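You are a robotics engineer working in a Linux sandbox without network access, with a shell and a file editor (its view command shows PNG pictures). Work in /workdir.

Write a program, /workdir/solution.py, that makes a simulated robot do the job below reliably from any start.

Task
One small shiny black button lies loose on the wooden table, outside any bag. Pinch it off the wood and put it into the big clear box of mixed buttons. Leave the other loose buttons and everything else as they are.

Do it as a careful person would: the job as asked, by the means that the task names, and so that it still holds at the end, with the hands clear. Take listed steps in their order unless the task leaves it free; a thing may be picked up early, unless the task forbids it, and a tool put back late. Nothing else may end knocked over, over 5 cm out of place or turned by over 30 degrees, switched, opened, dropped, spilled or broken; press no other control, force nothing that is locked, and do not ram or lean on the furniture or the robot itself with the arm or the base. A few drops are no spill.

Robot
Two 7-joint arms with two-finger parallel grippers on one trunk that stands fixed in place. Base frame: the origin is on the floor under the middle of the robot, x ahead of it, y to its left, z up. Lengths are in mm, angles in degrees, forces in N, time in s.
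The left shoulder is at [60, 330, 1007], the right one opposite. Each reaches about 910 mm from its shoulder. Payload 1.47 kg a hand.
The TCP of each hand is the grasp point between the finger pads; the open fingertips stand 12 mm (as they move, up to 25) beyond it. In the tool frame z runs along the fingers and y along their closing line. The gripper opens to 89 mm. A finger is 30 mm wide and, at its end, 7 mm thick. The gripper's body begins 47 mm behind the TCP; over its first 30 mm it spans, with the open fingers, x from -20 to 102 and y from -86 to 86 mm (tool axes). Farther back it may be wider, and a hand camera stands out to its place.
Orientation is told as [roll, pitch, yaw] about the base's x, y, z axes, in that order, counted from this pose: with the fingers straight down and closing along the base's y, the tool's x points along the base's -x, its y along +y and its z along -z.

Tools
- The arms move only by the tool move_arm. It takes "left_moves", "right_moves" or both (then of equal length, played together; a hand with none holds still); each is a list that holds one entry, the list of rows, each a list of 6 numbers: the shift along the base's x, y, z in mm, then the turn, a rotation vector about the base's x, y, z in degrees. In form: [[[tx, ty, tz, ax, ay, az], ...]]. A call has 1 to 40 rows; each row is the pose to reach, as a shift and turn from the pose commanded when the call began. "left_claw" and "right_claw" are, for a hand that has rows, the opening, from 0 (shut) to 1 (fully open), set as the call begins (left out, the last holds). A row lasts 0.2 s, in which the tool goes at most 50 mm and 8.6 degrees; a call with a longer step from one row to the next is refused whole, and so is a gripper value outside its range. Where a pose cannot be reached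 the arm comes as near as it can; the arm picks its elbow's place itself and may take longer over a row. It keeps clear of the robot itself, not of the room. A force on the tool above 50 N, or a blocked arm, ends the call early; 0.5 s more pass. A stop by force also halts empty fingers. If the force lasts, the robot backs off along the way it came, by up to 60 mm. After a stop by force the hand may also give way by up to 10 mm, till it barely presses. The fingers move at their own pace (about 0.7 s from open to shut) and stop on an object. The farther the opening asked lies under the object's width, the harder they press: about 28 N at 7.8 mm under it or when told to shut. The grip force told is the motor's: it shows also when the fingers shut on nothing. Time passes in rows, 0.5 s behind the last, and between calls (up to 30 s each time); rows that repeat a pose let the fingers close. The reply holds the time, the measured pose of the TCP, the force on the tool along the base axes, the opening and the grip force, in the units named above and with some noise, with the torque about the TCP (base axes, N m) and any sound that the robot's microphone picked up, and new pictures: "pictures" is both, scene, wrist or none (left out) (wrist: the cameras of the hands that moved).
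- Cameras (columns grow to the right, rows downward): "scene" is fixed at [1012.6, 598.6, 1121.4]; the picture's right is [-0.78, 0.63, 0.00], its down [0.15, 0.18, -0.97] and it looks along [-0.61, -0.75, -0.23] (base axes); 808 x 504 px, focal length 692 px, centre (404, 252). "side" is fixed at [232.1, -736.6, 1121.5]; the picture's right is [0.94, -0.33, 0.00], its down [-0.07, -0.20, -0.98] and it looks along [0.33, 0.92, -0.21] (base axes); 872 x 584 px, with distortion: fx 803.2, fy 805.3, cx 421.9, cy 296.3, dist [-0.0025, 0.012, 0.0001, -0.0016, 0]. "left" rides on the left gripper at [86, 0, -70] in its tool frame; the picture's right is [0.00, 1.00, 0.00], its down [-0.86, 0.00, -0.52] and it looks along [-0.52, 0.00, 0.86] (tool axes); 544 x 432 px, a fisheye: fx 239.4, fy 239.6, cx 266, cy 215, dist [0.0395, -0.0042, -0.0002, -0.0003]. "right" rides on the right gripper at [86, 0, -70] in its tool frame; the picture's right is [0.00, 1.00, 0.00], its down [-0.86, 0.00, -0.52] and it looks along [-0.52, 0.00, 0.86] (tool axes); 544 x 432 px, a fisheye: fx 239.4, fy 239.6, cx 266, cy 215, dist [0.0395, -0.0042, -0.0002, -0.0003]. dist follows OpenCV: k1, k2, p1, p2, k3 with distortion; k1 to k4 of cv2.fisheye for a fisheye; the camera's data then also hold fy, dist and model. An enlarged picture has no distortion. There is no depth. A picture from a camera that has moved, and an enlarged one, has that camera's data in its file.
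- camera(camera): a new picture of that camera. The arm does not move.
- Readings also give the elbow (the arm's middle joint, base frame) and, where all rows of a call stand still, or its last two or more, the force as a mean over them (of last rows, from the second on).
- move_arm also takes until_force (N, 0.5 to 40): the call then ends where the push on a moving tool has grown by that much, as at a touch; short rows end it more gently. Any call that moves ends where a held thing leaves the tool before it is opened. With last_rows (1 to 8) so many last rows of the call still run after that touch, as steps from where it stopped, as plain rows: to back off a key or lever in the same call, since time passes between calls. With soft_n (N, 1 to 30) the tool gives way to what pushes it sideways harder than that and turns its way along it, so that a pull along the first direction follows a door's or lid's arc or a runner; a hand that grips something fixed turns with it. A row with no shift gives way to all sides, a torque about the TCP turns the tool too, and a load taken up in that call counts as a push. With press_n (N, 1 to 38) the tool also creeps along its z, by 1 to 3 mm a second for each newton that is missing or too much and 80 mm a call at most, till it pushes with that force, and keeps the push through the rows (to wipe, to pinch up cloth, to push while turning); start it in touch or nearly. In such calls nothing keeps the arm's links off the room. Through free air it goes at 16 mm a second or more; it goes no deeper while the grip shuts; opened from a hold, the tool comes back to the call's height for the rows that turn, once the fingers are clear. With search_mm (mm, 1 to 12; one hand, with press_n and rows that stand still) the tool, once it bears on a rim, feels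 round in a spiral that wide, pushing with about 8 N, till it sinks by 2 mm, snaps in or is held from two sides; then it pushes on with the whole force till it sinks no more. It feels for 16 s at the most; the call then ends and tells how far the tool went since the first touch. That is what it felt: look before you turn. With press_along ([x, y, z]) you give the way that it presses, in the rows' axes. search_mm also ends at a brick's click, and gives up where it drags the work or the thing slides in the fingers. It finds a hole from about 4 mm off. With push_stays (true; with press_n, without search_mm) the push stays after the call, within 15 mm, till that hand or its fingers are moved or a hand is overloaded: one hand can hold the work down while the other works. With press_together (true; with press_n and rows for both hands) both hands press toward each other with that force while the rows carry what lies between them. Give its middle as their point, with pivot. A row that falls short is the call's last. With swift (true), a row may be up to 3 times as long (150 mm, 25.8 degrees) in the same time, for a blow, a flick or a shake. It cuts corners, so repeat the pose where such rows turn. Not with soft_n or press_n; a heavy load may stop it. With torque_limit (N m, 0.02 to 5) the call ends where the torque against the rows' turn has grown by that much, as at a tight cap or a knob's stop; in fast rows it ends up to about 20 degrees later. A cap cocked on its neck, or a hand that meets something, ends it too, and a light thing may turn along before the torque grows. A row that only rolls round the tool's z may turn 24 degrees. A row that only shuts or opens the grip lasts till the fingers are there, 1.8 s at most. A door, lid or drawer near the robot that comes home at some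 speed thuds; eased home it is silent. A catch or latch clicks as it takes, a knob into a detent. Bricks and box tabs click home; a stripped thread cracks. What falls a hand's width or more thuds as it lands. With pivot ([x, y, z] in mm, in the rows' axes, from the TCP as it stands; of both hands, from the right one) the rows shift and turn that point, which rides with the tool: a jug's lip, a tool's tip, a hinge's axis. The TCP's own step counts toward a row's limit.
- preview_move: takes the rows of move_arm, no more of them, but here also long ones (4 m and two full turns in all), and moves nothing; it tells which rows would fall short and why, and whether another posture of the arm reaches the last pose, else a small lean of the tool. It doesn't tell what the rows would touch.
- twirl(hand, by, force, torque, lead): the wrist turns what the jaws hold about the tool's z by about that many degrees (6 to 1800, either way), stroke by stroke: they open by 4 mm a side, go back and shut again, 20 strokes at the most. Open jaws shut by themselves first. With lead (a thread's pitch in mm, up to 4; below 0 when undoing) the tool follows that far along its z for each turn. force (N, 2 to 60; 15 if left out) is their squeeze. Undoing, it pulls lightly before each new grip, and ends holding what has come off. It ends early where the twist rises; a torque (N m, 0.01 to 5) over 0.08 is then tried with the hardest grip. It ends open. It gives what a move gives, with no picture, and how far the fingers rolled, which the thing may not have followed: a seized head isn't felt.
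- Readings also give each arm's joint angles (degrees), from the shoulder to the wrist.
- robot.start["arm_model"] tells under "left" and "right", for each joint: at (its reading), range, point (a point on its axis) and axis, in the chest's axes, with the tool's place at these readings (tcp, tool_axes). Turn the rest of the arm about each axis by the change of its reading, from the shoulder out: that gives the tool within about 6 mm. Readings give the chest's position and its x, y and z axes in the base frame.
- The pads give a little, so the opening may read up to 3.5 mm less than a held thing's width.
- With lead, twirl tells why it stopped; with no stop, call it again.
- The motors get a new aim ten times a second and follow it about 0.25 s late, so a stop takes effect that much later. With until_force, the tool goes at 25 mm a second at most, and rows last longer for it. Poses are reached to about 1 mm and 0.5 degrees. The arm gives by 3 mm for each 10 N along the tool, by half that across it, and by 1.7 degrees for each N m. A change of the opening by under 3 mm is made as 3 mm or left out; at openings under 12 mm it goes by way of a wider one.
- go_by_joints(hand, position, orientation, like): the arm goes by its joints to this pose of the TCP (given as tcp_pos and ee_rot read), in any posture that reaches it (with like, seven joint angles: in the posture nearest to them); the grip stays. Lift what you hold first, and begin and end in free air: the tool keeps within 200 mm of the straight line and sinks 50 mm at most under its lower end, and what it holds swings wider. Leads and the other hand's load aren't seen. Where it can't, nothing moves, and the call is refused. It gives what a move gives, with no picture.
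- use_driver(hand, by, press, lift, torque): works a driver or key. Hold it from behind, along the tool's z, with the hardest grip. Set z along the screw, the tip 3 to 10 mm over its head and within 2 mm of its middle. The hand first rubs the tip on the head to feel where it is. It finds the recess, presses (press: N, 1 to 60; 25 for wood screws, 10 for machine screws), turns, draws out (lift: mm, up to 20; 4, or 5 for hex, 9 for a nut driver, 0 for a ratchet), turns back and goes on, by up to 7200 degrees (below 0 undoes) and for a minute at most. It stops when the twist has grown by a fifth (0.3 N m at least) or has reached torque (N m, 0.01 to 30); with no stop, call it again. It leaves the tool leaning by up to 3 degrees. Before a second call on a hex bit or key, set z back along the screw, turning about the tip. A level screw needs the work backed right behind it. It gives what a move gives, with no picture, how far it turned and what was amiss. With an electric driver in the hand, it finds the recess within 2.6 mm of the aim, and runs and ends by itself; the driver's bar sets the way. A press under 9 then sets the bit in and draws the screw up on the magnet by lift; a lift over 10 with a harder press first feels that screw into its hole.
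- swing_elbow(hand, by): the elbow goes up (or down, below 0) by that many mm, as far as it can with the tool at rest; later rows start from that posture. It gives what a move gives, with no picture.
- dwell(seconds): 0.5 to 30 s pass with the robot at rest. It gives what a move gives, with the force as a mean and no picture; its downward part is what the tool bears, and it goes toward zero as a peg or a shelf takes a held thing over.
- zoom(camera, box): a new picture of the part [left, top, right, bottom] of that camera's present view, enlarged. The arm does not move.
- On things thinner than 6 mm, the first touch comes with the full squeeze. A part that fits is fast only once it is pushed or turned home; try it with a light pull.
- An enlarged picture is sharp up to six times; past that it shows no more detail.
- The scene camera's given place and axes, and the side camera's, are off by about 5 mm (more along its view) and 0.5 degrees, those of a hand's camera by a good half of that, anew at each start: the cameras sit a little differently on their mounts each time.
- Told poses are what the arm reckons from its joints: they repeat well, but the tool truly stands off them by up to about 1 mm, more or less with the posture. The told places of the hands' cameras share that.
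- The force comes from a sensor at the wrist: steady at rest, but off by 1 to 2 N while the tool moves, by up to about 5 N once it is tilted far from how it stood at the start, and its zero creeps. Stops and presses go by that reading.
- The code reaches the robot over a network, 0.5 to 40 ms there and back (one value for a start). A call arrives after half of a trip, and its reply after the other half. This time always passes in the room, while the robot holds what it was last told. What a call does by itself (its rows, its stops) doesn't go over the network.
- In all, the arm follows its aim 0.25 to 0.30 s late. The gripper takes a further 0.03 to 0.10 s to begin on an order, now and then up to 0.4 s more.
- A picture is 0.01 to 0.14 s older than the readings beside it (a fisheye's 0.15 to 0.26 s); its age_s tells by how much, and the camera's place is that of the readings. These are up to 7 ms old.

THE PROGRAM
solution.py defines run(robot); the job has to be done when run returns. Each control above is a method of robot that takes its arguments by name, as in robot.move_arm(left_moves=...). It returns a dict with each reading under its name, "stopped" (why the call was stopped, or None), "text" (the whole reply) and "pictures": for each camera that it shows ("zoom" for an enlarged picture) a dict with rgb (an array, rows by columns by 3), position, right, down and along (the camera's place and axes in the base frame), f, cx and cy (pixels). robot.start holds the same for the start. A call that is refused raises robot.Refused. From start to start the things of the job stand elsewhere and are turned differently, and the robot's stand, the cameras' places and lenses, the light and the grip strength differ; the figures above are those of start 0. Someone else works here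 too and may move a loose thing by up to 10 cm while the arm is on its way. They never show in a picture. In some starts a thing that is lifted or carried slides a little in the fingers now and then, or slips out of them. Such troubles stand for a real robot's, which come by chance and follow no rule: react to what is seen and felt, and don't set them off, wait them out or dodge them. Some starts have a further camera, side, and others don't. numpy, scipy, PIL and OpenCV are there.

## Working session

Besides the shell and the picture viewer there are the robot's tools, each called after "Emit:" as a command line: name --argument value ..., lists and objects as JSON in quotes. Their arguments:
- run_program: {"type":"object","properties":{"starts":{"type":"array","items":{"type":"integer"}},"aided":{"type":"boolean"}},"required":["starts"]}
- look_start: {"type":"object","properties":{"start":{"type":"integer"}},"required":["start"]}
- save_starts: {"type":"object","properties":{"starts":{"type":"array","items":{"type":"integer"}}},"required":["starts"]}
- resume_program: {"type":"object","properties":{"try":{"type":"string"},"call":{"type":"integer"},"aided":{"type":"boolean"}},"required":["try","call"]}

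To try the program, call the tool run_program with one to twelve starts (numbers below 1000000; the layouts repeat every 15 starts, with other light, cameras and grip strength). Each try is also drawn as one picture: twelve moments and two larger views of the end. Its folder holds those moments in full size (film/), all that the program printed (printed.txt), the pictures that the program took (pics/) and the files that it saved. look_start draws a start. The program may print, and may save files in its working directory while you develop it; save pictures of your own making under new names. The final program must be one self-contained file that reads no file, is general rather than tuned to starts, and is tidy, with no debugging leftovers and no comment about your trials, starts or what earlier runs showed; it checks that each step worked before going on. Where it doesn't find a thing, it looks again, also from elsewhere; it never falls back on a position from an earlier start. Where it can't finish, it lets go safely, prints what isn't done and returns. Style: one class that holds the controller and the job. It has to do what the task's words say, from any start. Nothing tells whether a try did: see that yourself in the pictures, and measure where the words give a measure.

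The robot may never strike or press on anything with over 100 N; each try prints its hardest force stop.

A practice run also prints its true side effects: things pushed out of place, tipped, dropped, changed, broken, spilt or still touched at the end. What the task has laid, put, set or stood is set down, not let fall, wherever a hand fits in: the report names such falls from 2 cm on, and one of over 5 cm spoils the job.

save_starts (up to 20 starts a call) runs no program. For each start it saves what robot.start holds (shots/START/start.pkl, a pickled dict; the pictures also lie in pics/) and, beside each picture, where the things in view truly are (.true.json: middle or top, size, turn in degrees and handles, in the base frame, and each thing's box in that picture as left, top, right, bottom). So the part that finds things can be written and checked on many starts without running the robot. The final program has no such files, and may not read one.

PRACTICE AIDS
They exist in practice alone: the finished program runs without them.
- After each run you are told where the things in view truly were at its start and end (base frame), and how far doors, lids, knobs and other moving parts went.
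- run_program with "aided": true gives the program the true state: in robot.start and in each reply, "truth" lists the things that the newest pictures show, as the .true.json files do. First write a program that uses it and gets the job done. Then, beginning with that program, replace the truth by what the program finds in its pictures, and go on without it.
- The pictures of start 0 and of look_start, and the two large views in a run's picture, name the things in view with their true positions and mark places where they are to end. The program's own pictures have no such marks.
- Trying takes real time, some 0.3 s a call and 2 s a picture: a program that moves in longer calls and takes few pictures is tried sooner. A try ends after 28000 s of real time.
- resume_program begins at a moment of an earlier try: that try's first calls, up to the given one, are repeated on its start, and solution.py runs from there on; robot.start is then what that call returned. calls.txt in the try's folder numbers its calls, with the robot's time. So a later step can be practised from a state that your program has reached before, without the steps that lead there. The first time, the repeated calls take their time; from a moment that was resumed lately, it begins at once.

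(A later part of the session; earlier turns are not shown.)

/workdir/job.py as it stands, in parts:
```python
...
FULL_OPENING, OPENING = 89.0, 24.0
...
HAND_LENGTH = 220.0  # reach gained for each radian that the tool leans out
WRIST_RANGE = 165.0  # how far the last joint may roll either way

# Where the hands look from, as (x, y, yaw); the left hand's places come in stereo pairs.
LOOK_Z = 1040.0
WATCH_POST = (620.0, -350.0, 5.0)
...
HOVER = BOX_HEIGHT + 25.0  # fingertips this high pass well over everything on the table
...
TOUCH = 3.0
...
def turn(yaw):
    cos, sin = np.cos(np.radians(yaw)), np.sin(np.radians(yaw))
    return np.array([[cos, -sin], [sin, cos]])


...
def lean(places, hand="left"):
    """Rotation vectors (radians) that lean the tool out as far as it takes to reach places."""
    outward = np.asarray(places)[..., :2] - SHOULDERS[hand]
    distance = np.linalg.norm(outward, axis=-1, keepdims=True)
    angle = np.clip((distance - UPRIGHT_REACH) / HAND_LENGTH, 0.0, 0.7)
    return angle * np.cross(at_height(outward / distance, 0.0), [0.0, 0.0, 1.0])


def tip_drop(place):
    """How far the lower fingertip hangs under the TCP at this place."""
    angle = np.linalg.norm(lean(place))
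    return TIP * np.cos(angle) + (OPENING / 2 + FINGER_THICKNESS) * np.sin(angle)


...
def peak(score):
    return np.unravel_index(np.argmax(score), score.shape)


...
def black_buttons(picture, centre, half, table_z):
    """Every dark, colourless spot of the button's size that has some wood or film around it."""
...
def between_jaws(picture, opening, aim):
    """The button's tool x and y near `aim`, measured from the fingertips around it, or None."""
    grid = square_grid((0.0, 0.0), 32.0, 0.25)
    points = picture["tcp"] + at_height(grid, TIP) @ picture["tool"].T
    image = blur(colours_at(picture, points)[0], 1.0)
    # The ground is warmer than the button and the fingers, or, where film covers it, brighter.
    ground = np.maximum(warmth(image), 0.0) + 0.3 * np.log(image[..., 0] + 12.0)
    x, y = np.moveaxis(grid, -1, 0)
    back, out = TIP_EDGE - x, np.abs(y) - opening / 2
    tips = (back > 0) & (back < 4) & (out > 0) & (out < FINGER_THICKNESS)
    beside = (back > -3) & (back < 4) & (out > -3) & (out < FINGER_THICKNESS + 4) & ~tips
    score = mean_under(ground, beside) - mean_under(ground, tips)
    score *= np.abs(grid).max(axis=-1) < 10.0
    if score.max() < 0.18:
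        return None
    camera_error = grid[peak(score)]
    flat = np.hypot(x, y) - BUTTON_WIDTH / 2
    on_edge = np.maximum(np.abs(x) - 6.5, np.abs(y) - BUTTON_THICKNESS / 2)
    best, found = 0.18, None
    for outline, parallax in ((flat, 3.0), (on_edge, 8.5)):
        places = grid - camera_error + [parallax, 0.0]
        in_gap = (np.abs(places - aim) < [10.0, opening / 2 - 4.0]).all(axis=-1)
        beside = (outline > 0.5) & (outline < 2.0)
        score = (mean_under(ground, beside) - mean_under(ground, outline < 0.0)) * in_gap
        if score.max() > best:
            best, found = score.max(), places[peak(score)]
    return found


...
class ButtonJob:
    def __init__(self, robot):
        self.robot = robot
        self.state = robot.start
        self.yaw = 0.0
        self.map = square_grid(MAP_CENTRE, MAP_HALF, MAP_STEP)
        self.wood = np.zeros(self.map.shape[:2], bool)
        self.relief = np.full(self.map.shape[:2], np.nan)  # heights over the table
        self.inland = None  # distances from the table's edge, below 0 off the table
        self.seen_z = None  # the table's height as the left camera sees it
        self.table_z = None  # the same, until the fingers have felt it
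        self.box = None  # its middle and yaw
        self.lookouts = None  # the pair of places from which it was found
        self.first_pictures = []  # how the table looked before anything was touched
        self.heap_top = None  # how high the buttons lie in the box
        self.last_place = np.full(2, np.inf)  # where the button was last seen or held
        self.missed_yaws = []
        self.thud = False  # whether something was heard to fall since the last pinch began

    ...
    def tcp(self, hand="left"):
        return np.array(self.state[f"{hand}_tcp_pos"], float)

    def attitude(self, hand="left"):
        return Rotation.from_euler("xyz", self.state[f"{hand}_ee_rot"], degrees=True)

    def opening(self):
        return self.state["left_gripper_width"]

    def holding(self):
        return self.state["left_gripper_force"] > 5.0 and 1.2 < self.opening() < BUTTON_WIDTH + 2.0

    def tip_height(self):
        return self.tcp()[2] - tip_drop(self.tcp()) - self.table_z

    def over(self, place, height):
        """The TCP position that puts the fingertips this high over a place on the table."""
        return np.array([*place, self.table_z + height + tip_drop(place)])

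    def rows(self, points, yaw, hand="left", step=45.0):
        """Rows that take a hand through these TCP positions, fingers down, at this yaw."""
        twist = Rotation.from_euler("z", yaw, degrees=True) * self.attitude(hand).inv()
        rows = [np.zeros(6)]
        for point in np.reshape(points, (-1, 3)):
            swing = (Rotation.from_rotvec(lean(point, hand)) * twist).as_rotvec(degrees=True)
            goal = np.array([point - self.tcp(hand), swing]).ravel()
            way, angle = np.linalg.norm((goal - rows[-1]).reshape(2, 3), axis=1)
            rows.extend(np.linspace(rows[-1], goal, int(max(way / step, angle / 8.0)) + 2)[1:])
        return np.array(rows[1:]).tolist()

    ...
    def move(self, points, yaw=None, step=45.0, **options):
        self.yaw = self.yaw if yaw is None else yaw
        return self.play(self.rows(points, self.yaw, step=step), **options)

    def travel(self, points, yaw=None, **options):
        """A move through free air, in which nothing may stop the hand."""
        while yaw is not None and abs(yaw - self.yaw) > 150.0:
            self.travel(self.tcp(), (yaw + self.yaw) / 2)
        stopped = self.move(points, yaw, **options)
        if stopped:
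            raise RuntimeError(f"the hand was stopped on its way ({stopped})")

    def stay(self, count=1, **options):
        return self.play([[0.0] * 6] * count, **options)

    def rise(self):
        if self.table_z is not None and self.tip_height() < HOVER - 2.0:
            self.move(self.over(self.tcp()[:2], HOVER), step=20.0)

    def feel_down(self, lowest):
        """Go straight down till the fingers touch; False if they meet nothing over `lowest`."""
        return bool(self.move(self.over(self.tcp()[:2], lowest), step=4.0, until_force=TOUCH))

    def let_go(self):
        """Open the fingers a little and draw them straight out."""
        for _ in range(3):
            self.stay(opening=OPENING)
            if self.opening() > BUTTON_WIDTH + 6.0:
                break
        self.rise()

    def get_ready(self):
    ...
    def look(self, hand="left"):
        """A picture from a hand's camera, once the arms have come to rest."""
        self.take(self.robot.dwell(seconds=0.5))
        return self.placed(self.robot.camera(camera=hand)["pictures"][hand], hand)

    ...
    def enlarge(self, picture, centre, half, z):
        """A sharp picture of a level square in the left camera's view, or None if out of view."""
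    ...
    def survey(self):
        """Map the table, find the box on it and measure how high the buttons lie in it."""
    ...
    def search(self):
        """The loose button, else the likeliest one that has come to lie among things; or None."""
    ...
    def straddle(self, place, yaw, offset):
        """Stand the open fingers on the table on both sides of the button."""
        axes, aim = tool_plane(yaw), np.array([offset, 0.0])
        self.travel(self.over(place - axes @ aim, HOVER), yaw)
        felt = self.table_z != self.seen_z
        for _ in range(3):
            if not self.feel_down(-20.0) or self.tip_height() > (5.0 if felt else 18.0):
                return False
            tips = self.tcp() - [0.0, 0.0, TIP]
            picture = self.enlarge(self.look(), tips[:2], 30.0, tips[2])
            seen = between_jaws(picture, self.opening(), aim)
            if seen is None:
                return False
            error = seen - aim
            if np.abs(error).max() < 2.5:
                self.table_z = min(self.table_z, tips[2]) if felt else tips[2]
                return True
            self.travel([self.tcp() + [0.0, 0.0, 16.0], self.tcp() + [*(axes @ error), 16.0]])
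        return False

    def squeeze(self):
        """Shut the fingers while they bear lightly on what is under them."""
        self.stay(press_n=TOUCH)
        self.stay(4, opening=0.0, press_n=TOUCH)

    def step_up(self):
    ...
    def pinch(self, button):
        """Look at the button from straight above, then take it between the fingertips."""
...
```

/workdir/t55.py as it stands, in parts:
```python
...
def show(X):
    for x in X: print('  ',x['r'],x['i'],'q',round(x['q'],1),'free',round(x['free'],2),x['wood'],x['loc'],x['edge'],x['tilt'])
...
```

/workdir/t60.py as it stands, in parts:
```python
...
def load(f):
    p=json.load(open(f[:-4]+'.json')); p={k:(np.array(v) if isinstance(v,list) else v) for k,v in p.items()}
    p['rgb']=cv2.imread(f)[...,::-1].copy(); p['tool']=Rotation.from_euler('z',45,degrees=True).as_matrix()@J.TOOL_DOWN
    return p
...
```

Emit:
run_program --starts '[212,213,214,215,216,217,218,219,220,221,222,223]'

```text
start 212: the program ran to its end; ended at 67 s after 46 calls; force stops 0; side effects: none; picture: runs/054_start212/film.png
truly, at the start (base frame, mm): small button middle [536.0, 95.0, 741.0], turned 137.0 degrees; button box middle [722.0, -70.0, 779.0], turned -44.0 degrees; baseball cap middle [577.0, 317.0, 768.0]; zip bag middle [581.0, 124.0, 740.0]; large button middle [625.0, 71.0, 742.0], turned 12.0 degrees; large button middle [608.0, 44.0, 742.0], turned 52.0 degrees; large button middle [652.0, 87.0, 742.0], turned -28.0 degrees; small button middle [692.0, 109.0, 741.0], turned 79.0 degrees; zip bag middle [720.0, 133.0, 741.0]; zip bag middle [752.0, 209.0, 741.0]; zip bag middle [752.0, 191.0, 740.0]
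truly, at the end (base frame, mm): small button middle [686.0, -65.0, 792.0], turned 11.0 degrees; button box middle [722.0, -70.0, 779.0], turned -44.0 degrees; zip bag middle [581.0, 124.0, 740.0]; baseball cap middle [577.0, 317.0, 768.0]; large button middle [625.0, 71.0, 742.0], turned 12.0 degrees; large button middle [608.0, 44.0, 742.0], turned 52.0 degrees; large button middle [652.0, 87.0, 742.0], turned -28.0 degrees; small button middle [692.0, 109.0, 741.0], turned 79.0 degrees; zip bag middle [720.0, 133.0, 741.0]; zip bag middle [752.0, 191.0, 740.0]; zip bag middle [752.0, 209.0, 741.0]; zip bag middle [776.0, 124.0, 743.0]; zip bag middle [783.0, 235.0, 742.0]; large button middle [778.0, 40.0, 742.0], turned 110.0 degrees; bag of large cream buttons middle [822.0, 84.0, 753.0], turned -45.0 degrees; bag of a few white buttons middle [802.0, 285.0, 743.0], turned -45.0 degrees
Done: the black button is in the box.

start 213: the program ran to its end; ended at 70 s after 50 calls; force stops 0; side effects: none; picture: runs/054_start213/film.png
truly, at the start (base frame, mm): small button middle [439.0, 176.0, 741.0], turned 110.0 degrees; button box middle [687.0, -35.0, 779.0], turned -44.0 degrees; large button middle [573.0, 79.0, 742.0], turned 52.0 degrees; large button middle [590.0, 107.0, 742.0], turned 12.0 degrees; zip bag middle [546.0, 160.0, 740.0]; large button middle [616.0, 122.0, 742.0], turned -28.0 degrees; small button middle [656.0, 144.0, 741.0], turned 79.0 degrees; baseball cap middle [542.0, 352.0, 768.0]; large button middle [743.0, 75.0, 742.0], turned 110.0 degrees
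truly, at the end (base frame, mm): small button middle [654.0, -44.0, 785.0], turned -90.0 degrees; button box middle [687.0, -35.0, 779.0], turned -44.0 degrees; zip bag middle [546.0, 160.0, 740.0]; large button middle [590.0, 107.0, 742.0], turned 12.0 degrees; large button middle [573.0, 79.0, 742.0], turned 52.0 degrees; large button middle [616.0, 122.0, 742.0], turned -28.0 degrees; small button middle [656.0, 144.0, 741.0], turned 79.0 degrees; baseball cap middle [542.0, 352.0, 768.0]; zip bag middle [685.0, 169.0, 741.0]; zip bag middle [716.0, 227.0, 740.0]; zip bag middle [716.0, 244.0, 741.0]; zip bag middle [741.0, 159.0, 743.0]; large button middle [743.0, 75.0, 742.0], turned 110.0 degrees; bag of large cream buttons middle [787.0, 119.0, 753.0], turned -45.0 degrees; zip bag middle [748.0, 271.0, 742.0]; bag of blue buttons middle [804.0, 152.0, 746.0], turned -45.0 degrees
Done: the black button is in the box.

start 214: the program ran to its end; ended at 175 s after 136 calls; force stops 0; side effects: button black was dropped, not set down; small button was let fall 8 cm into its place; picture: runs/054_start214/film.png
truly, at the start (base frame, mm): small button middle [474.0, 209.0, 741.0], turned -42.0 degrees; button box middle [722.0, -70.0, 779.0], turned -44.0 degrees; baseball cap middle [577.0, 317.0, 768.0]; zip bag middle [581.0, 124.0, 740.0]; large button middle [625.0, 71.0, 742.0], turned 12.0 degrees; large button middle [608.0, 44.0, 742.0], turned 52.0 degrees; large button middle [652.0, 87.0, 742.0], turned -28.0 degrees; small button middle [692.0, 109.0, 741.0], turned 79.0 degrees; zip bag middle [720.0, 133.0, 741.0]
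truly, at the end (base frame, mm): small button middle [641.0, 47.0, 741.0], turned 92.0 degrees; button box middle [723.0, -70.0, 779.0], turned -44.0 degrees; large button middle [616.0, 63.0, 742.0], turned 13.0 degrees; large button middle [606.0, 42.0, 742.0], turned 52.0 degrees; large button middle [652.0, 87.0, 742.0], turned -28.0 degrees; small button middle [692.0, 109.0, 741.0], turned 79.0 degrees; zip bag middle [581.0, 124.0, 740.0]; zip bag middle [720.0, 133.0, 741.0]; large button middle [778.0, 40.0, 742.0], turned 110.0 degrees; zip bag middle [776.0, 124.0, 743.0]; bag of large cream buttons middle [822.0, 84.0, 753.0], turned -45.0 degrees; zip bag middle [752.0, 191.0, 740.0]; zip bag middle [752.0, 209.0, 741.0]; bag of blue buttons middle [839.0, 117.0, 746.0], turned -45.0 degrees; bag of small white buttons middle [848.0, 160.0, 753.0], turned -45.0 degrees; zip bag middle [783.0, 235.0, 742.0]
Not done: the black button is not in the box, since it could not be pinched where it lies.

start 215: the program ran to its end; ended at 71 s after 50 calls; force stops 0; side effects: none; picture: runs/054_start215/film.png
truly, at the start (base frame, mm): small button middle [415.0, 275.0, 741.0], turned 134.0 degrees; button box middle [722.0, 0.0, 779.0], turned -44.0 degrees; baseball cap middle [577.0, 387.0, 768.0]; zip bag middle [581.0, 195.0, 740.0]; large button middle [608.0, 114.0, 742.0], turned 52.0 degrees
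truly, at the end (base frame, mm): small button middle [699.0, -8.0, 792.0], turned -141.0 degrees; button box middle [722.0, 0.0, 779.0], turned -44.0 degrees; zip bag middle [581.0, 195.0, 740.0]; large button middle [608.0, 114.0, 742.0], turned 52.0 degrees; large button middle [625.0, 142.0, 742.0], turned 12.0 degrees; large button middle [652.0, 158.0, 742.0], turned -28.0 degrees; small button middle [692.0, 179.0, 741.0], turned 79.0 degrees; baseball cap middle [577.0, 387.0, 768.0]; zip bag middle [720.0, 204.0, 741.0]; zip bag middle [776.0, 195.0, 743.0]; large button middle [778.0, 110.0, 742.0], turned 110.0 degrees; zip bag middle [752.0, 262.0, 740.0]; zip bag middle [752.0, 280.0, 741.0]; bag of large cream buttons middle [822.0, 154.0, 753.0], turned -45.0 degrees; zip bag middle [783.0, 306.0, 742.0]; bag of blue buttons middle [839.0, 188.0, 746.0], turned -45.0 degrees
Done: the black button is in the box.

start 216: the program ran to its end; ended at 77 s after 64 calls; force stops 0; side effects: none; picture: runs/054_start216/film.png
truly, at the start (base frame, mm): small button middle [641.0, 250.0, 741.0], turned 159.0 degrees; button box middle [687.0, -35.0, 779.0], turned -44.0 degrees; baseball cap middle [542.0, 352.0, 768.0]; zip bag middle [546.0, 159.0, 740.0]
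truly, at the end (base frame, mm): small button middle [648.0, -32.0, 793.0], turned 45.0 degrees; button box middle [687.0, -35.0, 779.0], turned -44.0 degrees; zip bag middle [546.0, 159.0, 740.0]; large button middle [590.0, 106.0, 742.0], turned 12.0 degrees; large button middle [573.0, 79.0, 742.0], turned 52.0 degrees; large button middle [616.0, 122.0, 742.0], turned -28.0 degrees; small button middle [656.0, 144.0, 741.0], turned 79.0 degrees; baseball cap middle [542.0, 352.0, 768.0]; zip bag middle [685.0, 168.0, 741.0]; zip bag middle [716.0, 226.0, 740.0]; zip bag middle [717.0, 244.0, 741.0]; zip bag middle [741.0, 159.0, 743.0]; large button middle [743.0, 75.0, 742.0], turned 110.0 degrees; bag of large cream buttons middle [787.0, 119.0, 753.0], turned -45.0 degrees; zip bag middle [748.0, 270.0, 742.0]; bag of blue buttons middle [804.0, 152.0, 746.0], turned -45.0 degrees
Done: the black button is in the box.

start 217: the program ran to its end; ended at 81 s after 71 calls; force stops 0; side effects: button black does not stay where it was left; small button was let fall 4 cm into its place; picture: runs/054_start217/film.png
truly, at the start (base frame, mm): small button middle [407.0, 207.0, 741.0], turned -171.0 degrees; button box middle [722.0, -70.0, 779.0], turned -44.0 degrees; baseball cap middle [577.0, 317.0, 768.0]; zip bag middle [581.0, 124.0, 740.0]; large button middle [625.0, 71.0, 742.0], turned 12.0 degrees; large button middle [608.0, 44.0, 742.0], turned 52.0 degrees; large button middle [652.0, 87.0, 742.0], turned -28.0 degrees; small button middle [692.0, 109.0, 741.0], turned 79.0 degrees
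truly, at the end (base frame, mm): small button middle [675.0, -10.0, 787.0], turned -83.0 degrees; button box middle [722.0, -70.0, 779.0], turned -44.0 degrees; zip bag middle [581.0, 124.0, 740.0]; baseball cap middle [577.0, 317.0, 768.0]; large button middle [625.0, 71.0, 742.0], turned 12.0 degrees; large button middle [608.0, 44.0, 742.0], turned 52.0 degrees; large button middle [652.0, 87.0, 742.0], turned -28.0 degrees; small button middle [692.0, 109.0, 741.0], turned 79.0 degrees; zip bag middle [720.0, 133.0, 741.0]; zip bag middle [752.0, 191.0, 740.0]; zip bag middle [752.0, 209.0, 741.0]; zip bag middle [776.0, 124.0, 743.0]; zip bag middle [783.0, 235.0, 742.0]; large button middle [778.0, 40.0, 742.0], turned 110.0 degrees; bag of large cream buttons middle [822.0, 84.0, 753.0], turned -45.0 degrees; bag of a few white buttons middle [802.0, 285.0, 743.0], turned -45.0 degrees
Done: the black button is in the box.

start 218: the program ran to its end; ended at 72 s after 50 calls; force stops 0; side effects: none; picture: runs/054_start218/film.png
truly, at the start (base frame, mm): small button middle [450.0, 275.0, 741.0], turned -94.0 degrees; button box middle [722.0, 0.0, 779.0], turned -44.0 degrees; baseball cap middle [577.0, 387.0, 768.0]; zip bag middle [581.0, 195.0, 740.0]; large button middle [608.0, 114.0, 742.0], turned 52.0 degrees
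truly, at the end (base frame, mm): small button middle [701.0, -4.0, 793.0], turned -136.0 degrees; button box middle [722.0, 0.0, 779.0], turned -44.0 degrees; zip bag middle [581.0, 195.0, 740.0]; large button middle [608.0, 114.0, 742.0], turned 52.0 degrees; large button middle [625.0, 142.0, 742.0], turned 12.0 degrees; large button middle [652.0, 158.0, 742.0], turned -28.0 degrees; small button middle [692.0, 179.0, 741.0], turned 79.0 degrees; baseball cap middle [577.0, 387.0, 768.0]; zip bag middle [720.0, 204.0, 741.0]; zip bag middle [776.0, 195.0, 743.0]; zip bag middle [752.0, 262.0, 740.0]; large button middle [778.0, 110.0, 742.0], turned 110.0 degrees; zip bag middle [752.0, 280.0, 741.0]; bag of large cream buttons middle [822.0, 154.0, 753.0], turned -45.0 degrees; zip bag middle [783.0, 306.0, 742.0]; bag of blue buttons middle [839.0, 188.0, 746.0], turned -45.0 degrees
Done: the black button is in the box.

start 219: the program ran to its end; ended at 52 s after 41 calls; force stops 0; side effects: small button was let fall 3 cm into its place; picture: runs/054_start219/film.png
truly, at the start (base frame, mm): small button middle [421.0, 159.0, 741.0], turned 60.0 degrees; button box middle [722.0, -70.0, 779.0], turned -44.0 degrees; baseball cap middle [577.0, 317.0, 768.0]; zip bag middle [581.0, 124.0, 740.0]; large button middle [608.0, 44.0, 742.0], turned 52.0 degrees; large button middle [625.0, 71.0, 742.0], turned 12.0 degrees; large button middle [652.0, 87.0, 742.0], turned -28.0 degrees; small button middle [692.0, 109.0, 741.0], turned 79.0 degrees; zip bag middle [720.0, 133.0, 741.0]
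truly, at the end (base frame, mm): small button middle [666.0, -52.0, 783.0], turned -25.0 degrees; button box middle [722.0, -70.0, 779.0], turned -44.0 degrees; zip bag middle [581.0, 124.0, 740.0]; baseball cap middle [577.0, 317.0, 768.0]; large button middle [625.0, 71.0, 742.0], turned 12.0 degrees; large button middle [608.0, 44.0, 742.0], turned 52.0 degrees; large button middle [652.0, 87.0, 742.0], turned -28.0 degrees; small button middle [692.0, 109.0, 741.0], turned 79.0 degrees; zip bag middle [720.0, 133.0, 741.0]; zip bag middle [752.0, 191.0, 740.0]; zip bag middle [752.0, 209.0, 741.0]; zip bag middle [776.0, 124.0, 743.0]; zip bag middle [783.0, 235.0, 742.0]; large button middle [778.0, 40.0, 742.0], turned 110.0 degrees; bag of large cream buttons middle [822.0, 84.0, 753.0], turned -45.0 degrees; bag of a few white buttons middle [802.0, 285.0, 743.0], turned -45.0 degrees
Done: the black button is in the box.

start 220: the program ran to its end; ended at 69 s after 45 calls; force stops 0; side effects: none; picture: runs/054_start220/film.png
truly, at the start (base frame, mm): small button middle [428.0, 274.0, 741.0], turned 79.0 degrees; button box middle [722.0, 0.0, 779.0], turned -44.0 degrees; baseball cap middle [577.0, 387.0, 768.0]
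truly, at the end (base frame, mm): small button middle [686.0, 7.0, 794.0], turned 80.0 degrees; button box middle [722.0, 0.0, 779.0], turned -44.0 degrees; zip bag middle [581.0, 195.0, 740.0]; large button middle [608.0, 114.0, 742.0], turned 52.0 degrees; large button middle [625.0, 142.0, 742.0], turned 12.0 degrees; large button middle [652.0, 158.0, 742.0], turned -28.0 degrees; small button middle [692.0, 179.0, 741.0], turned 79.0 degrees; baseball cap middle [577.0, 387.0, 768.0]; zip bag middle [720.0, 204.0, 741.0]; zip bag middle [776.0, 195.0, 743.0]; large button middle [778.0, 110.0, 742.0], turned 110.0 degrees; zip bag middle [752.0, 262.0, 740.0]; zip bag middle [752.0, 280.0, 741.0]; bag of large cream buttons middle [822.0, 154.0, 753.0], turned -45.0 degrees; zip bag middle [783.0, 306.0, 742.0]; bag of blue buttons middle [839.0, 188.0, 746.0], turned -45.0 degrees
Done: the black button is in the box.

start 221: the program ran to its end; ended at 69 s after 46 calls; force stops 0; side effects: button black does not stay where it was left; picture: runs/054_start221/film.png
truly, at the start (base frame, mm): small button middle [455.0, 189.0, 741.0], turned 50.0 degrees; button box middle [722.0, -71.0, 779.0], turned -44.0 degrees; large button middle [608.0, 43.0, 742.0], turned 52.0 degrees; baseball cap middle [578.0, 316.0, 768.0]; large button middle [625.0, 71.0, 742.0], turned 12.0 degrees; zip bag middle [581.0, 124.0, 740.0]; large button middle [652.0, 87.0, 742.0], turned -28.0 degrees
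truly, at the end (base frame, mm): small button middle [687.0, -65.0, 794.0], turned 60.0 degrees; button box middle [722.0, -71.0, 779.0], turned -44.0 degrees; zip bag middle [581.0, 124.0, 740.0]; baseball cap middle [578.0, 316.0, 768.0]; large button middle [625.0, 71.0, 742.0], turned 12.0 degrees; large button middle [608.0, 43.0, 742.0], turned 52.0 degrees; large button middle [652.0, 87.0, 742.0], turned -28.0 degrees; small button middle [692.0, 108.0, 741.0], turned 79.0 degrees; zip bag middle [720.0, 133.0, 741.0]; zip bag middle [752.0, 191.0, 740.0]; zip bag middle [752.0, 209.0, 741.0]; zip bag middle [776.0, 124.0, 743.0]; zip bag middle [784.0, 235.0, 742.0]; large button middle [778.0, 39.0, 742.0], turned 110.0 degrees; bag of large cream buttons middle [822.0, 83.0, 753.0], turned -45.0 degrees; bag of a few white buttons middle [803.0, 285.0, 743.0], turned -45.0 degrees
Done: the black button is in the box.

start 222: the program ran to its end; ended at 69 s after 51 calls; force stops 0; side effects: small button was let fall 3 cm into its place; picture: runs/054_start222/film.png
truly, at the start (base frame, mm): small button middle [538.0, 53.0, 741.0], turned -79.0 degrees; button box middle [722.0, -71.0, 779.0], turned -44.0 degrees; baseball cap middle [578.0, 316.0, 768.0]; zip bag middle [581.0, 124.0, 740.0]; large button middle [625.0, 71.0, 742.0], turned 12.0 degrees; large button middle [608.0, 43.0, 742.0], turned 52.0 degrees; large button middle [652.0, 87.0, 742.0], turned -28.0 degrees; small button middle [692.0, 108.0, 741.0], turned 79.0 degrees; zip bag middle [720.0, 133.0, 741.0]
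truly, at the end (base frame, mm): small button middle [689.0, -67.0, 790.0], turned -116.0 degrees; button box middle [722.0, -71.0, 779.0], turned -44.0 degrees; zip bag middle [581.0, 124.0, 740.0]; baseball cap middle [578.0, 316.0, 768.0]; large button middle [625.0, 71.0, 742.0], turned 12.0 degrees; large button middle [608.0, 43.0, 742.0], turned 52.0 degrees; large button middle [652.0, 87.0, 742.0], turned -28.0 degrees; small button middle [692.0, 108.0, 741.0], turned 79.0 degrees; zip bag middle [720.0, 133.0, 741.0]; zip bag middle [752.0, 191.0, 740.0]; zip bag middle [752.0, 209.0, 741.0]; zip bag middle [776.0, 124.0, 743.0]; zip bag middle [784.0, 235.0, 742.0]; large button middle [778.0, 39.0, 742.0], turned 110.0 degrees; bag of large cream buttons middle [822.0, 83.0, 753.0], turned -45.0 degrees; bag of a few white buttons middle [803.0, 285.0, 743.0], turned -45.0 degrees
Done: the black button is in the box.

start 223: the program ran to its end; ended at 69 s after 46 calls; force stops 0; side effects: none; picture: runs/054_start223/film.png
truly, at the start (base frame, mm): small button middle [401.0, 169.0, 741.0], turned -130.0 degrees; button box middle [687.0, -106.0, 779.0], turned -44.0 degrees; baseball cap middle [542.0, 281.0, 768.0]; zip bag middle [546.0, 89.0, 740.0]; large button middle [590.0, 36.0, 742.0], turned 12.0 degrees; large button middle [573.0, 8.0, 742.0], turned 52.0 degrees; large button middle [616.0, 52.0, 742.0], turned -28.0 degrees; small button middle [656.0, 73.0, 741.0], turned 79.0 degrees; zip bag middle [685.0, 98.0, 741.0]; zip bag middle [716.0, 174.0, 741.0]; zip bag middle [716.0, 156.0, 740.0]; zip bag middle [748.0, 200.0, 742.0]
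truly, at the end (base frame, mm): small button middle [649.0, -95.0, 793.0], turned -166.0 degrees; button box middle [687.0, -106.0, 779.0], turned -44.0 degrees; baseball cap middle [542.0, 281.0, 768.0]; zip bag middle [546.0, 89.0, 740.0]; large button middle [590.0, 36.0, 742.0], turned 12.0 degrees; large button middle [616.0, 52.0, 742.0], turned -28.0 degrees; large button middle [573.0, 8.0, 742.0], turned 52.0 degrees; small button middle [656.0, 73.0, 741.0], turned 79.0 degrees; zip bag middle [685.0, 98.0, 741.0]; zip bag middle [716.0, 174.0, 741.0]; zip bag middle [716.0, 156.0, 740.0]; zip bag middle [741.0, 89.0, 743.0]; zip bag middle [748.0, 200.0, 742.0]; bag of a few white buttons middle [767.0, 250.0, 743.0], turned -45.0 degrees; large button middle [743.0, 4.0, 742.0], turned 110.0 degrees; bag of large cream buttons middle [787.0, 48.0, 753.0], turned -45.0 degrees
Done: the black button is in the box.
```

```bash
cd /workdir; cat > t66.py <<'E'
import pickle,numpy as np,glob,sys
bins=np.array([2,4,8,12,16,20,25,30,40,50,65,100,200])
for grp in (['048','049'],['043','044'],['041','042','046']):
    T=np.zeros(len(bins)-1); E=np.zeros((4,len(bins)-1)); n=0
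    for r in sorted(sum((glob.glob(f'runs/{a}_*') for a in grp),[])):
        try: rec,marks,box=pickle.load(open(r+'/y.pkl','rb'))
        except Exception: continue
        R=np.array(rec)
        for m,(k,i,j) in enumerate(marks):
            P=R[i:j,1+4*k:4+4*k]; t=R[i:j,0]-R[i,0]; d=np.linalg.norm(np.diff(P,axis=0),axis=1); dt=np.diff(t); n+=1
            tl=np.abs(np.diff(R[i:j,4+4*k]))
            b=np.digitize(t[1:],bins)-1
            for q in range(len(d)):
                if 0<=b[q]<len(T): T[b[q]]+=dt[q]; E[:,b[q]]+=[d[q]>0 or tl[q]>0,d[q]>1.9,d[q]>4,d[q]>40]
    print(grp,n); print('bin',bins); print('T  ',T.round().astype(int)); print(E.astype(int))
E
python3 t66.py; cat runs/054_start217/calls.txt | awk '{printf "%s:%s ", $2, substr($4,1,2)}'; echo; cat runs/054_start221/calls.txt | awk '{printf "%s:%s ", $2, substr($4,1,2)}'; echo;  cat runs/054_start222/calls.txt | awk '{printf "%s:%s ", $2, substr($4,1,2)}'; echo; cat runs/054_start214/calls.txt | awk '{printf "%s:%s ", $2, substr($4,1,2)}'
```

```text
['048', '049'] 23
bin [  2   4   8  12  16  20  25  30  40  50  65 100 200]
T   [ 15 116 100  93  91 115 114 184 102 149  12   0]
[[12 59 60 40 40 54 45 55 29 43  5  0]
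 [ 2  5  3  3  2  0  2  0  0  0  0  0]
 [ 0  3  1  3  2  0  1  0  0  0  0  0]
 [ 0  0  0  0  1  0  0  0  0  0  0  0]]
['043', '044'] 11
bin [  2   4   8  12  16  20  25  30  40  50  65 100 200]
T   [  9  52  50  38  41  49  50 100  15   0   0   0]
[[ 3 18 21 13 20 16 24 30  3  0  0  0]
 [ 3  4  3  0  0  0  2  0  1  0  0  0]
 [ 2  4  1  0  0  0  1  0  1  0  0  0]
 [ 0  0  1  0  0  0  0  0  0  0  0  0]]
['041', '042', '046'] 0
bin [  2   4   8  12  16  20  25  30  40  50  65 100 200]
T   [0 0 0 0 0 0 0 0 0 0 0 0]
[[0 0 0 0 0 0 0 0 0 0 0 0]
 [0 0 0 0 0 0 0 0 0 0 0 0]
 [0 0 0 0 0 0 0 0 0 0 0 0]
 [0 0 0 0 0 0 0 0 0 0 0 0]]
3.7:mo 5.9:go 7.8:mo 8.8:dw 8.8:ca 10.8:mo 11.8:dw 11.8:ca 20.3:dw 20.3:ca 20.4:zo 22.0:mo 23.0:dw 23.1:ca 23.1:zo 24.4:mo 30.6:mo 31.6:dw 31.6:ca 31.7:zo 32.5:mo 34.2:mo 35.3:dw 35.3:ca 38.7:mo 39.9:mo 41.4:mo 42.5:dw 42.5:ca 42.5:zo 42.6:zo 42.7:zo 42.7:zo 42.8:zo 42.9:zo 45.4:mo 46.4:dw 46.5:ca 46.5:zo 46.6:zo 46.8:zo 49.4:mo 50.4:dw 50.5:ca 50.5:zo 51.9:mo 58.0:mo 59.1:dw 59.1:ca 59.1:zo 60.0:mo 61.5:mo 62.5:dw 62.6:ca 67.9:mo 69.0:mo 70.0:mo 72.1:mo 73.1:dw 73.2:ca 78.7:dw 79.7:dw 79.7:ca 79.8:zo 79.9:zo 80.0:zo 80.1:zo 80.2:zo 80.3:zo 80.5:zo 80.6:zo 
3.2:mo 5.4:go 7.4:mo 8.4:dw 8.4:ca 9.8:mo 10.8:dw 10.8:ca 17.8:dw 17.8:ca 17.9:zo 20.3:mo 21.4:dw 21.4:ca 21.4:zo 22.7:mo 28.9:mo 29.9:dw 29.9:ca 30.0:zo 30.8:mo 32.6:mo 33.6:dw 33.6:ca 40.0:mo 41.0:dw 41.1:ca 44.1:mo 45.6:mo 56.2:dw 57.1:mo 58.1:mo 60.3:mo 61.3:dw 61.3:ca 66.9:dw 67.9:dw 68.0:ca 68.0:zo 68.1:zo 68.3:zo 68.4:zo 68.5:zo 68.6:zo 68.8:zo 69.0:zo 
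3.0:mo 5.2:go 6.3:mo 7.4:dw 7.4:ca 8.7:mo 9.7:dw 9.7:ca 17.0:dw 17.1:ca 17.1:zo 18.7:mo 19.8:dw 19.8:ca 19.8:zo 21.2:mo 27.5:mo 28.5:dw 28.5:ca 28.6:zo 29.6:mo 31.4:mo 32.4:dw 32.4:ca 32.5:zo 33.3:mo 35.0:mo 36.0:dw 36.1:ca 40.7:mo 41.7:dw 41.7:ca 44.3:mo 45.0:mo 55.6:dw 56.5:mo 57.5:mo 60.4:mo 61.4:dw 61.4:ca 67.0:dw 68.0:dw 68.0:ca 68.0:zo 68.2:zo 68.3:zo 68.4:zo 68.5:zo 68.6:zo 68.7:zo 68.8:zo 
3.3:mo 5.1:go 7.1:mo 8.1:dw 8.1:ca 10.0:mo 11.0:dw 11.0:ca 19.5:dw 19.5:ca 19.5:zo 21.2:mo 22.2:dw 22.2:ca 22.2:zo 23.7:mo 30.2:mo 31.2:dw 31.2:ca 31.3:zo 32.3:mo 34.0:mo 35.0:dw 35.1:ca 35.1:zo 35.9:mo 37.4:mo 38.4:dw 38.4:ca 43.3:mo 44.2:mo 45.1:mo 46.1:dw 46.1:ca 46.1:zo 46.2:zo 46.2:zo 46.3:zo 46.4:zo 48.1:mo 49.1:dw 49.1:ca 49.1:zo 51.5:mo 52.5:dw 52.5:ca 52.6:zo 56.8:mo 60.8:mo 66.6:mo 67.4:mo 69.7:mo 70.7:dw 70.7:ca 70.7:zo 71.9:mo 72.9:dw 72.9:ca 72.9:zo 74.4:mo 80.2:mo 81.0:mo 82.5:mo 83.5:dw 83.5:ca 83.5:zo 85.5:mo 86.5:dw 86.5:ca 86.5:zo 88.1:mo 94.1:mo 95.1:dw 95.1:ca 95.1:zo 95.9:mo 97.4:mo 98.6:mo 100.9:mo 101.9:dw 101.9:ca 101.9:zo 102.7:mo 104.6:mo 105.6:dw 105.6:ca 105.7:zo 107.9:mo 113.7:mo 114.4:mo 116.0:mo 117.0:dw 117.0:ca 117.0:zo 118.9:mo 119.9:dw 120.0:ca 120.0:zo 121.4:mo 127.3:mo 128.1:mo 129.8:mo 130.8:dw 130.8:ca 130.8:zo 132.1:mo 133.1:dw 133.1:ca 133.2:zo 135.4:mo 141.1:mo 142.7:mo 144.2:mo 145.2:dw 145.2:ca 145.2:zo 147.2:mo 148.2:dw 148.2:ca 148.2:zo 150.5:mo 156.3:mo 157.0:mo 158.6:mo 159.6:dw 159.6:ca 159.6:zo 161.6:mo 162.6:dw 162.6:ca 162.6:zo 164.9:mo 170.8:mo 171.6:mo 173.9:mo 174.7:mo 
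```

```bash
cd /workdir; ls runs/054_start214/pics | head -70 | tr '\n' ' '; cat mont.py; grep -E "truth|left the tool" runs/047_start93/log.txt | head -3; cat runs/047_start93/printed.txt | cut -c1-400
```

```text
000_left.json 000_left.png 000_right.json 000_right.png 000_scene.json 000_scene.png 000_side.json 000_side.png 006_left.json 006_left.png 010_left.json 010_left.png 013_left.json 013_left.png 014_zoom.json 014_zoom.png 017_left.json 017_left.png 018_zoom.json 018_zoom.png 023_left.json 023_left.png 024_zoom.json 024_zoom.png 028_left.json 028_left.png 029_zoom.json 029_zoom.png 034_right.json 034_right.png 040_left.json 040_left.png 041_zoom.json 041_zoom.png 042_zoom.json 042_zoom.png 043_zoom.json 043_zoom.png 044_zoom.json 044_zoom.png 045_zoom.json 045_zoom.png 049_left.json 049_left.png 050_zoom.json 050_zoom.png 053_left.json 053_left.png 054_zoom.json 054_zoom.png 063_left.json 063_left.png 064_zoom.json 064_zoom.png 068_left.json 068_left.png 069_zoom.json 069_zoom.png 076_left.json 076_left.png 077_zoom.json 077_zoom.png 081_left.json 081_left.png 082_zoom.json 082_zoom.png 087_left.json 087_left.png 088_zoom.json 088_zoom.png import sys,cv2,numpy as np,os
def mont(fs,out,cols=4,W=480):
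    ims=[]
    for f in fs:
        im=cv2.imread(f) if isinstance(f,str) else f
        s=W/max(im.shape[:2]); im=cv2.resize(im,None,fx=s,fy=s,interpolation=cv2.INTER_AREA)
        c=np.zeros((W,W,3),np.uint8); c[:im.shape[0],:im.shape[1]]=im[:W,:W]
        if isinstance(f,str): cv2.putText(c,os.path.basename(f)[:-4],(5,18),0,.6,(0,255,255),2)
        ims.append(c)
    while len(ims)%cols: ims.append(ims[0]*0)
    cv2.imwrite(out,np.vstack([np.hstack(ims[i:i+cols]) for i in range(0,len(ims),cols)]))
if __name__=='__main__': mont(sys.argv[4:],sys.argv[1],int(sys.argv[2]),int(sys.argv[3]))
Not done: the black button is not in the box, since it could not be pinched where it lies.
table_is_clear:NO(h=273 w=23.9 out=107) pinch:NO(h=4 w=23.9 out=17) pinch:NO(h=6 w=23.9 out=13) pinch:NO(h=14 w=23.9 out=4) pinch:NO(h=4 w=23.9 out=11) pinch:NO(h=4 w=23.9 out=13) pinch:NO(h=4 w=23.9 out=11) pinch:NO(h=4 w=23.9 out=11) pinch:NO(h=4 w=23.9 out=11) at 5,9 z 71>1 d 63,37,227,0,0,0,0,0,0,0,0,0,0,0,0,0,0,0,0,0,0,0,0,0,0,0,0,0,0,0,0,0,0,0,0,0,0,0,0,0,0,0,0,0,0,0,0,0,0,0,0,0,0,0,0,0,0,0,
```

```bash
cd /workdir; rm -f v/m.png; P=runs/054_start214/pics; ls $P | grep png | tail -22 | tr '\n' ' '; python3 mont.py v/m.png 4 360 $P/054_zoom.png $P/064_zoom.png $P/069_zoom.png $P/082_zoom.png $P/088_zoom.png $P/053_left.png $P/087_left.png $P/000_side.png
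```

```text
087_left.png 088_zoom.png 095_left.png 096_zoom.png 100_left.png 101_zoom.png 109_left.png 110_zoom.png 114_left.png 115_zoom.png 122_left.png 123_zoom.png 126_left.png 127_zoom.png 135_left.png 136_zoom.png 139_left.png 140_zoom.png 148_left.png 149_zoom.png 152_left.png 153_zoom.png 
```

View /workdir/v/m.png

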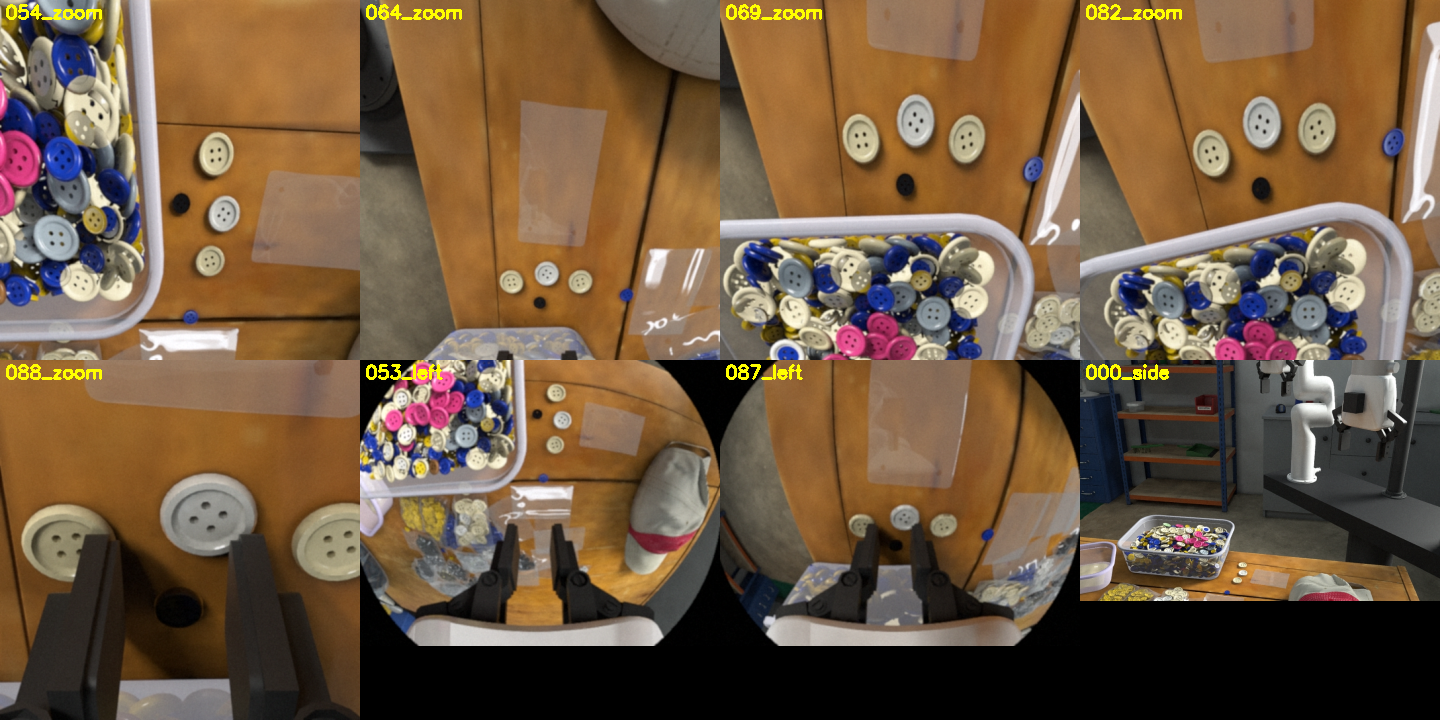

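```bash
cd /workdir; python3 - <<'E'
s=open('job.py').read()
def rep(a,b):
    global s
    assert s.count(a)==1,a
    s=s.replace(a,b)
rep('''WRIST_RANGE = 165.0  # how far the last joint may roll either way
''','''WRIST_RANGE = 165.0  # how far the last joint may roll either way
SLANT = 65.0  # how far the hand lies back, camera up, to reach under the box's rim
CORNER = 14.0  # how far the button then lies ahead of the TCP, between the fingers' low corners
''')
rep('''def tip_drop(place):
    """How far the lower fingertip hangs under the TCP at this place."""
    angle = np.linalg.norm(lean(place))
''','''def tip_drop(place, slant):
    """How far the lower fingertip hangs under the TCP at this place, at the most."""
    angle = np.linalg.norm(lean(place)) + np.radians(slant)
''')
rep("self.yaw = 0.0\n","self.yaw, self.slant = 0.0, 0.0\n        self.camera_error = np.zeros(3)  # how far the left camera is off its told place (tool axes)\n")
rep("tip_drop(self.tcp())","tip_drop(self.tcp(), self.slant)")
rep("height + tip_drop(place)","height + tip_drop(place, self.slant)")
rep('''        twist = Rotation.from_euler("z", yaw, degrees=True) * self.attitude(hand).inv()
''','''        wanted = Rotation.from_euler("yz", [self.slant, yaw], degrees=True)
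        twist = wanted * self.attitude(hand).inv()
''')
rep('''    """The button's tool x and y near `aim`, measured from the fingertips around it, or None."""''',
'''    """The button's tool x and y near `aim`, and the camera's error that the fingertips show."""''')
rep('''    if score.max() < 0.18:
        return None
''','''    if score.max() < 0.18:
        return None, None
''')
rep('''            best, found = score.max(), places[peak(score)]
    return found
''','''            best, found = score.max(), places[peak(score)]
    return found, camera_error
''')
rep('''            seen = between_jaws(picture, self.opening(), aim)
            if seen is None:
                return False
            error = seen - aim
            if np.abs(error).max() < 2.5:
''','''            seen, camera_error = between_jaws(picture, self.opening(), aim)
            if seen is None:
                return False
            error = seen - aim
            if np.abs(error).max() < 2.5:
                self.camera_error[:2] = camera_error
''')
rep('''        self.stay(press_n=TOUCH)
        self.stay(4, opening=0.0, press_n=TOUCH)
''','''        press = {"press_n": TOUCH, "press_along": [0.0, 0.0, -1.0]}
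        self.stay(**press)
        self.stay(4, opening=0.0, **press)
''')
open('job.py','w').write(s)
E
cat > exp14.py <<'E'

class Y(ButtonJob):
    def take(self, reply):
        ButtonJob.take(self, reply)
        b = [t for t in reply.get("truth") or [] if t["name"] == "small button" and t["size"][0] == 12.0]
        if b: self.b = np.array(b[0]["centre"], float); self.bt = b[0]["tilt"]
        b = [t for t in reply.get("truth") or [] if t["name"] == "button box"]
        if b: self.tb = np.array(b[0]["centre"][:2], float)
    def loc(self): return ",".join(f"{v:.0f}" for v in [*((self.b[:2] - self.tb) @ turn(-44)), self.b[2] - 740, self.bt])
    def shot(self, n):
        for c in ("scene", "left"): cv2.imwrite(f"{n}_{c}.png", self.robot.camera(camera=c)["pictures"][c]["rgb"][..., ::-1])
    def go(self, plan):
        self.get_ready(); self.survey(); b = self.search(); assert self.pinch(b)
        self.move(self.over(self.tcp()[:2], 15)); here = self.tb + turn(-44) @ [-200, -15]
        self.move(self.over(here, 15)); self.feel_down(-20); self.let_go(); self.look(); self.stay()
        out = -turn(-44)[:, 0]; place = self.b[:2].copy(); print("at", self.loc(), "cam", self.camera_error)
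        self.travel(self.over(place + 60 * out, HOVER), 136.0); self.slant = SLANT
        self.travel([self.over(place + 60 * out, HOVER), self.over(place + 60 * out, 15)])
        print(self.state["left_joint angles"], self.state["left_elbow"], self.state["left_ee_rot"]); self.shot("a")
        for n, (corner, goal) in enumerate(plan):
            place = self.b[:2].copy(); self.travel(self.over(place + 60 * out, 15), opening=OPENING)
            pic = self.enlarge(self.look(), place, 35.0, self.table_z)
            r = [black_buttons({**pic, "position": pic["position"] - k * pic["tool"] @ self.camera_error}, place, 35.0, self.table_z) for k in (0, 1)]
            e = [((x[0]["place"] - place) @ turn(-44)).round(1).tolist() if x else None for x in r]
            if r[1]: place = r[1][0]["place"]
            s = self.move(self.over(place + corner * out, 2.0), step=12.0, until_force=TOUCH)
            self.feel_down(-20); h = self.tip_height(); self.squeeze(); w = self.opening()
            if n == 0: self.shot("b")
            self.move(self.over(place + 60 * out, 15), step=15.0)
            print(corner, e, "stop" if s else "", f"h={h:.1f} w={w} {self.opening()}", self.loc(), end=" > ")
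            if self.holding():
                g = self.tb + turn(-44) @ goal
                self.move(self.over(g + 60 * out, 15)); self.move(self.over(g + corner * out, 2.0), step=12.0, until_force=TOUCH); self.feel_down(-20); self.stay(4, opening=OPENING)
                self.move(self.over(g + 60 * out, 15), step=15.0)
            print(self.loc(), self.tb)
        self.rise(); self.slant = 0; self.move(self.over(self.tcp()[:2], HOVER)); self.move([300.0, 620.0, 1150.0], 150.0)
E
cat job.py exp14.py > solution.py; cat >> solution.py <<'E'
def run(robot): Y(robot).go([(c, (-205, -15)) for c in (16, 14, 12, 10, 8, 18, 20)])
E
```

```text
(no output)
```

Emit:
run_program --starts '[162]' --aided true

```text
start 162: the program ran to its end; ended at 152 s after 127 calls; force stops 0; side effects: none; picture: runs/055_start162/film.png
truly, at the start (base frame, mm): small button middle [538.0, 53.0, 741.0], turned -79.0 degrees; button box middle [722.0, -70.0, 779.0], turned -44.0 degrees; zip bag middle [581.0, 124.0, 740.0]; baseball cap middle [577.0, 317.0, 768.0]
truly, at the end (base frame, mm): small button middle [574.0, 46.0, 741.0], turned -168.0 degrees; button box middle [722.0, -70.0, 779.0], turned -44.0 degrees
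at -200,-16,1,0 cam [2.75 4.   0.  ]
[14.6, 22.1, 4.0, 140.2, 149.3, 48.4, -171.8] [213.1, 286.0, 1258.9] [-0.4, 64.8, 135.6]
16 [None, None]  h=-3.5 w=12.0 12.0 -245,-16,19,0 > -205,-16,1,0 [722. -70.]
14 [None, None]  h=-3.6 w=12.0 12.0 -253,-15,18,1 > -205,-15,1,0 [722. -70.]
12 [None, None]  h=-3.6 w=12.0 12.0 -254,-15,19,0 > -205,-15,1,0 [722. -70.]
10 [None, None]  h=-3.4 w=11.6 11.6 -256,-14,20,4 > -205,-13,1,0 [722. -70.]
8 [None, None]  h=-3.5 w=0.0 0.0 -215,-13,1,0 > -215,-13,1,0 [722. -70.]
18 [None, None]  h=-3.5 w=0.0 0.0 -205,-12,1,0 > -205,-12,1,0 [722. -70.]
20 [None, None]  h=-3.6 w=0.0 0.0 -187,-19,1,0 > -187,-19,1,0 [722. -70.]
```

```bash
cd /workdir; rm -f v/m.png; R=runs/055_start162; ls $R $R/pics | tr '\n' ' ' | cut -c1-900; Z=$(ls $R/pics/*zoom.png | sed -n '5p;6p'); python3 mont.py v/m.png 3 480 $R/a_scene.png $R/a_left.png $R/b_scene.png $R/b_left.png $Z; python3 -c "
import pickle; s=pickle.load(open('shots/0/start.pkl','rb')); print([j['range'] for j in s['arm_model']['left']['joints']] if 'joints' in s['arm_model']['left'] else s['arm_model']['left'])"
```

```text
runs/055_start162: a_left.png a_scene.png b_left.png b_scene.png calls.txt film film.png pics printed.txt solution.py  runs/055_start162/pics: 000_left.json 000_left.png 000_right.json 000_right.png 000_scene.json 000_scene.png 000_side.json 000_side.png 006_left.json 006_left.png 009_left.json 009_left.png 012_left.json 012_left.png 013_zoom.json 013_zoom.png 016_left.json 016_left.png 017_zoom.json 017_zoom.png 022_left.json 022_left.png 023_zoom.json 023_zoom.png 027_left.json 027_left.png 028_zoom.json 028_zoom.png 039_left.json 039_left.png 044_scene.json 044_scene.png 045_left.json 045_left.png 048_left.json 048_left.png 049_zoom.json 049_zoom.png 055_scene.json 055_scene.png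 056_left.json 056_left.png 066_left.json 066_left.png 067_zoom.json 067_zoom.png 083_left.json 083_left.png 084_zoom.json 084_zoom.png 100_left.json 100_left.png 101_zoom.json 101_zoom.png 117_left.json 117_le
{'at': [89.85, -43.81, -49.54, 120.12, -31.94, 91.61, -131.31], 'range': [[-175.0, 175.0], [-116.0, 118.0], [-175.0, 175.0], [-3.0, 181.0], [-175.0, 175.0], [-95.0, 178.0], [-175.0, 175.0]], 'point': [[60.0, 330.0, 0.0], [60.0, 330.0, 0.0], [59.5, 532.8, 211.4], [99.5, 508.4, 235.0], [355.1, 279.5, 310.0], [355.1, 279.5, 310.0], [405.3, 222.7, 212.8]], 'axis': [[0.0, 0.0, -1.0], [1.0, 0.0026, 0.0], [0.0018, -0.6923, -0.7216], [0.6476, 0.5507, -0.5267], [-0.66, 0.7508, -0.0265], [0.751, 0.6603, 0.0025], [-0.0008, -0.0028, 1.0]], 'slides': [False, False, False, False, False, False, False], 'tcp': [405.5, 223.1, 63.0], 'tool_axes': [[-1.0, -0.0003, -0.0008], [-0.0003, 1.0, 0.0028], [0.0008, 0.0028, -1.0]]}
```

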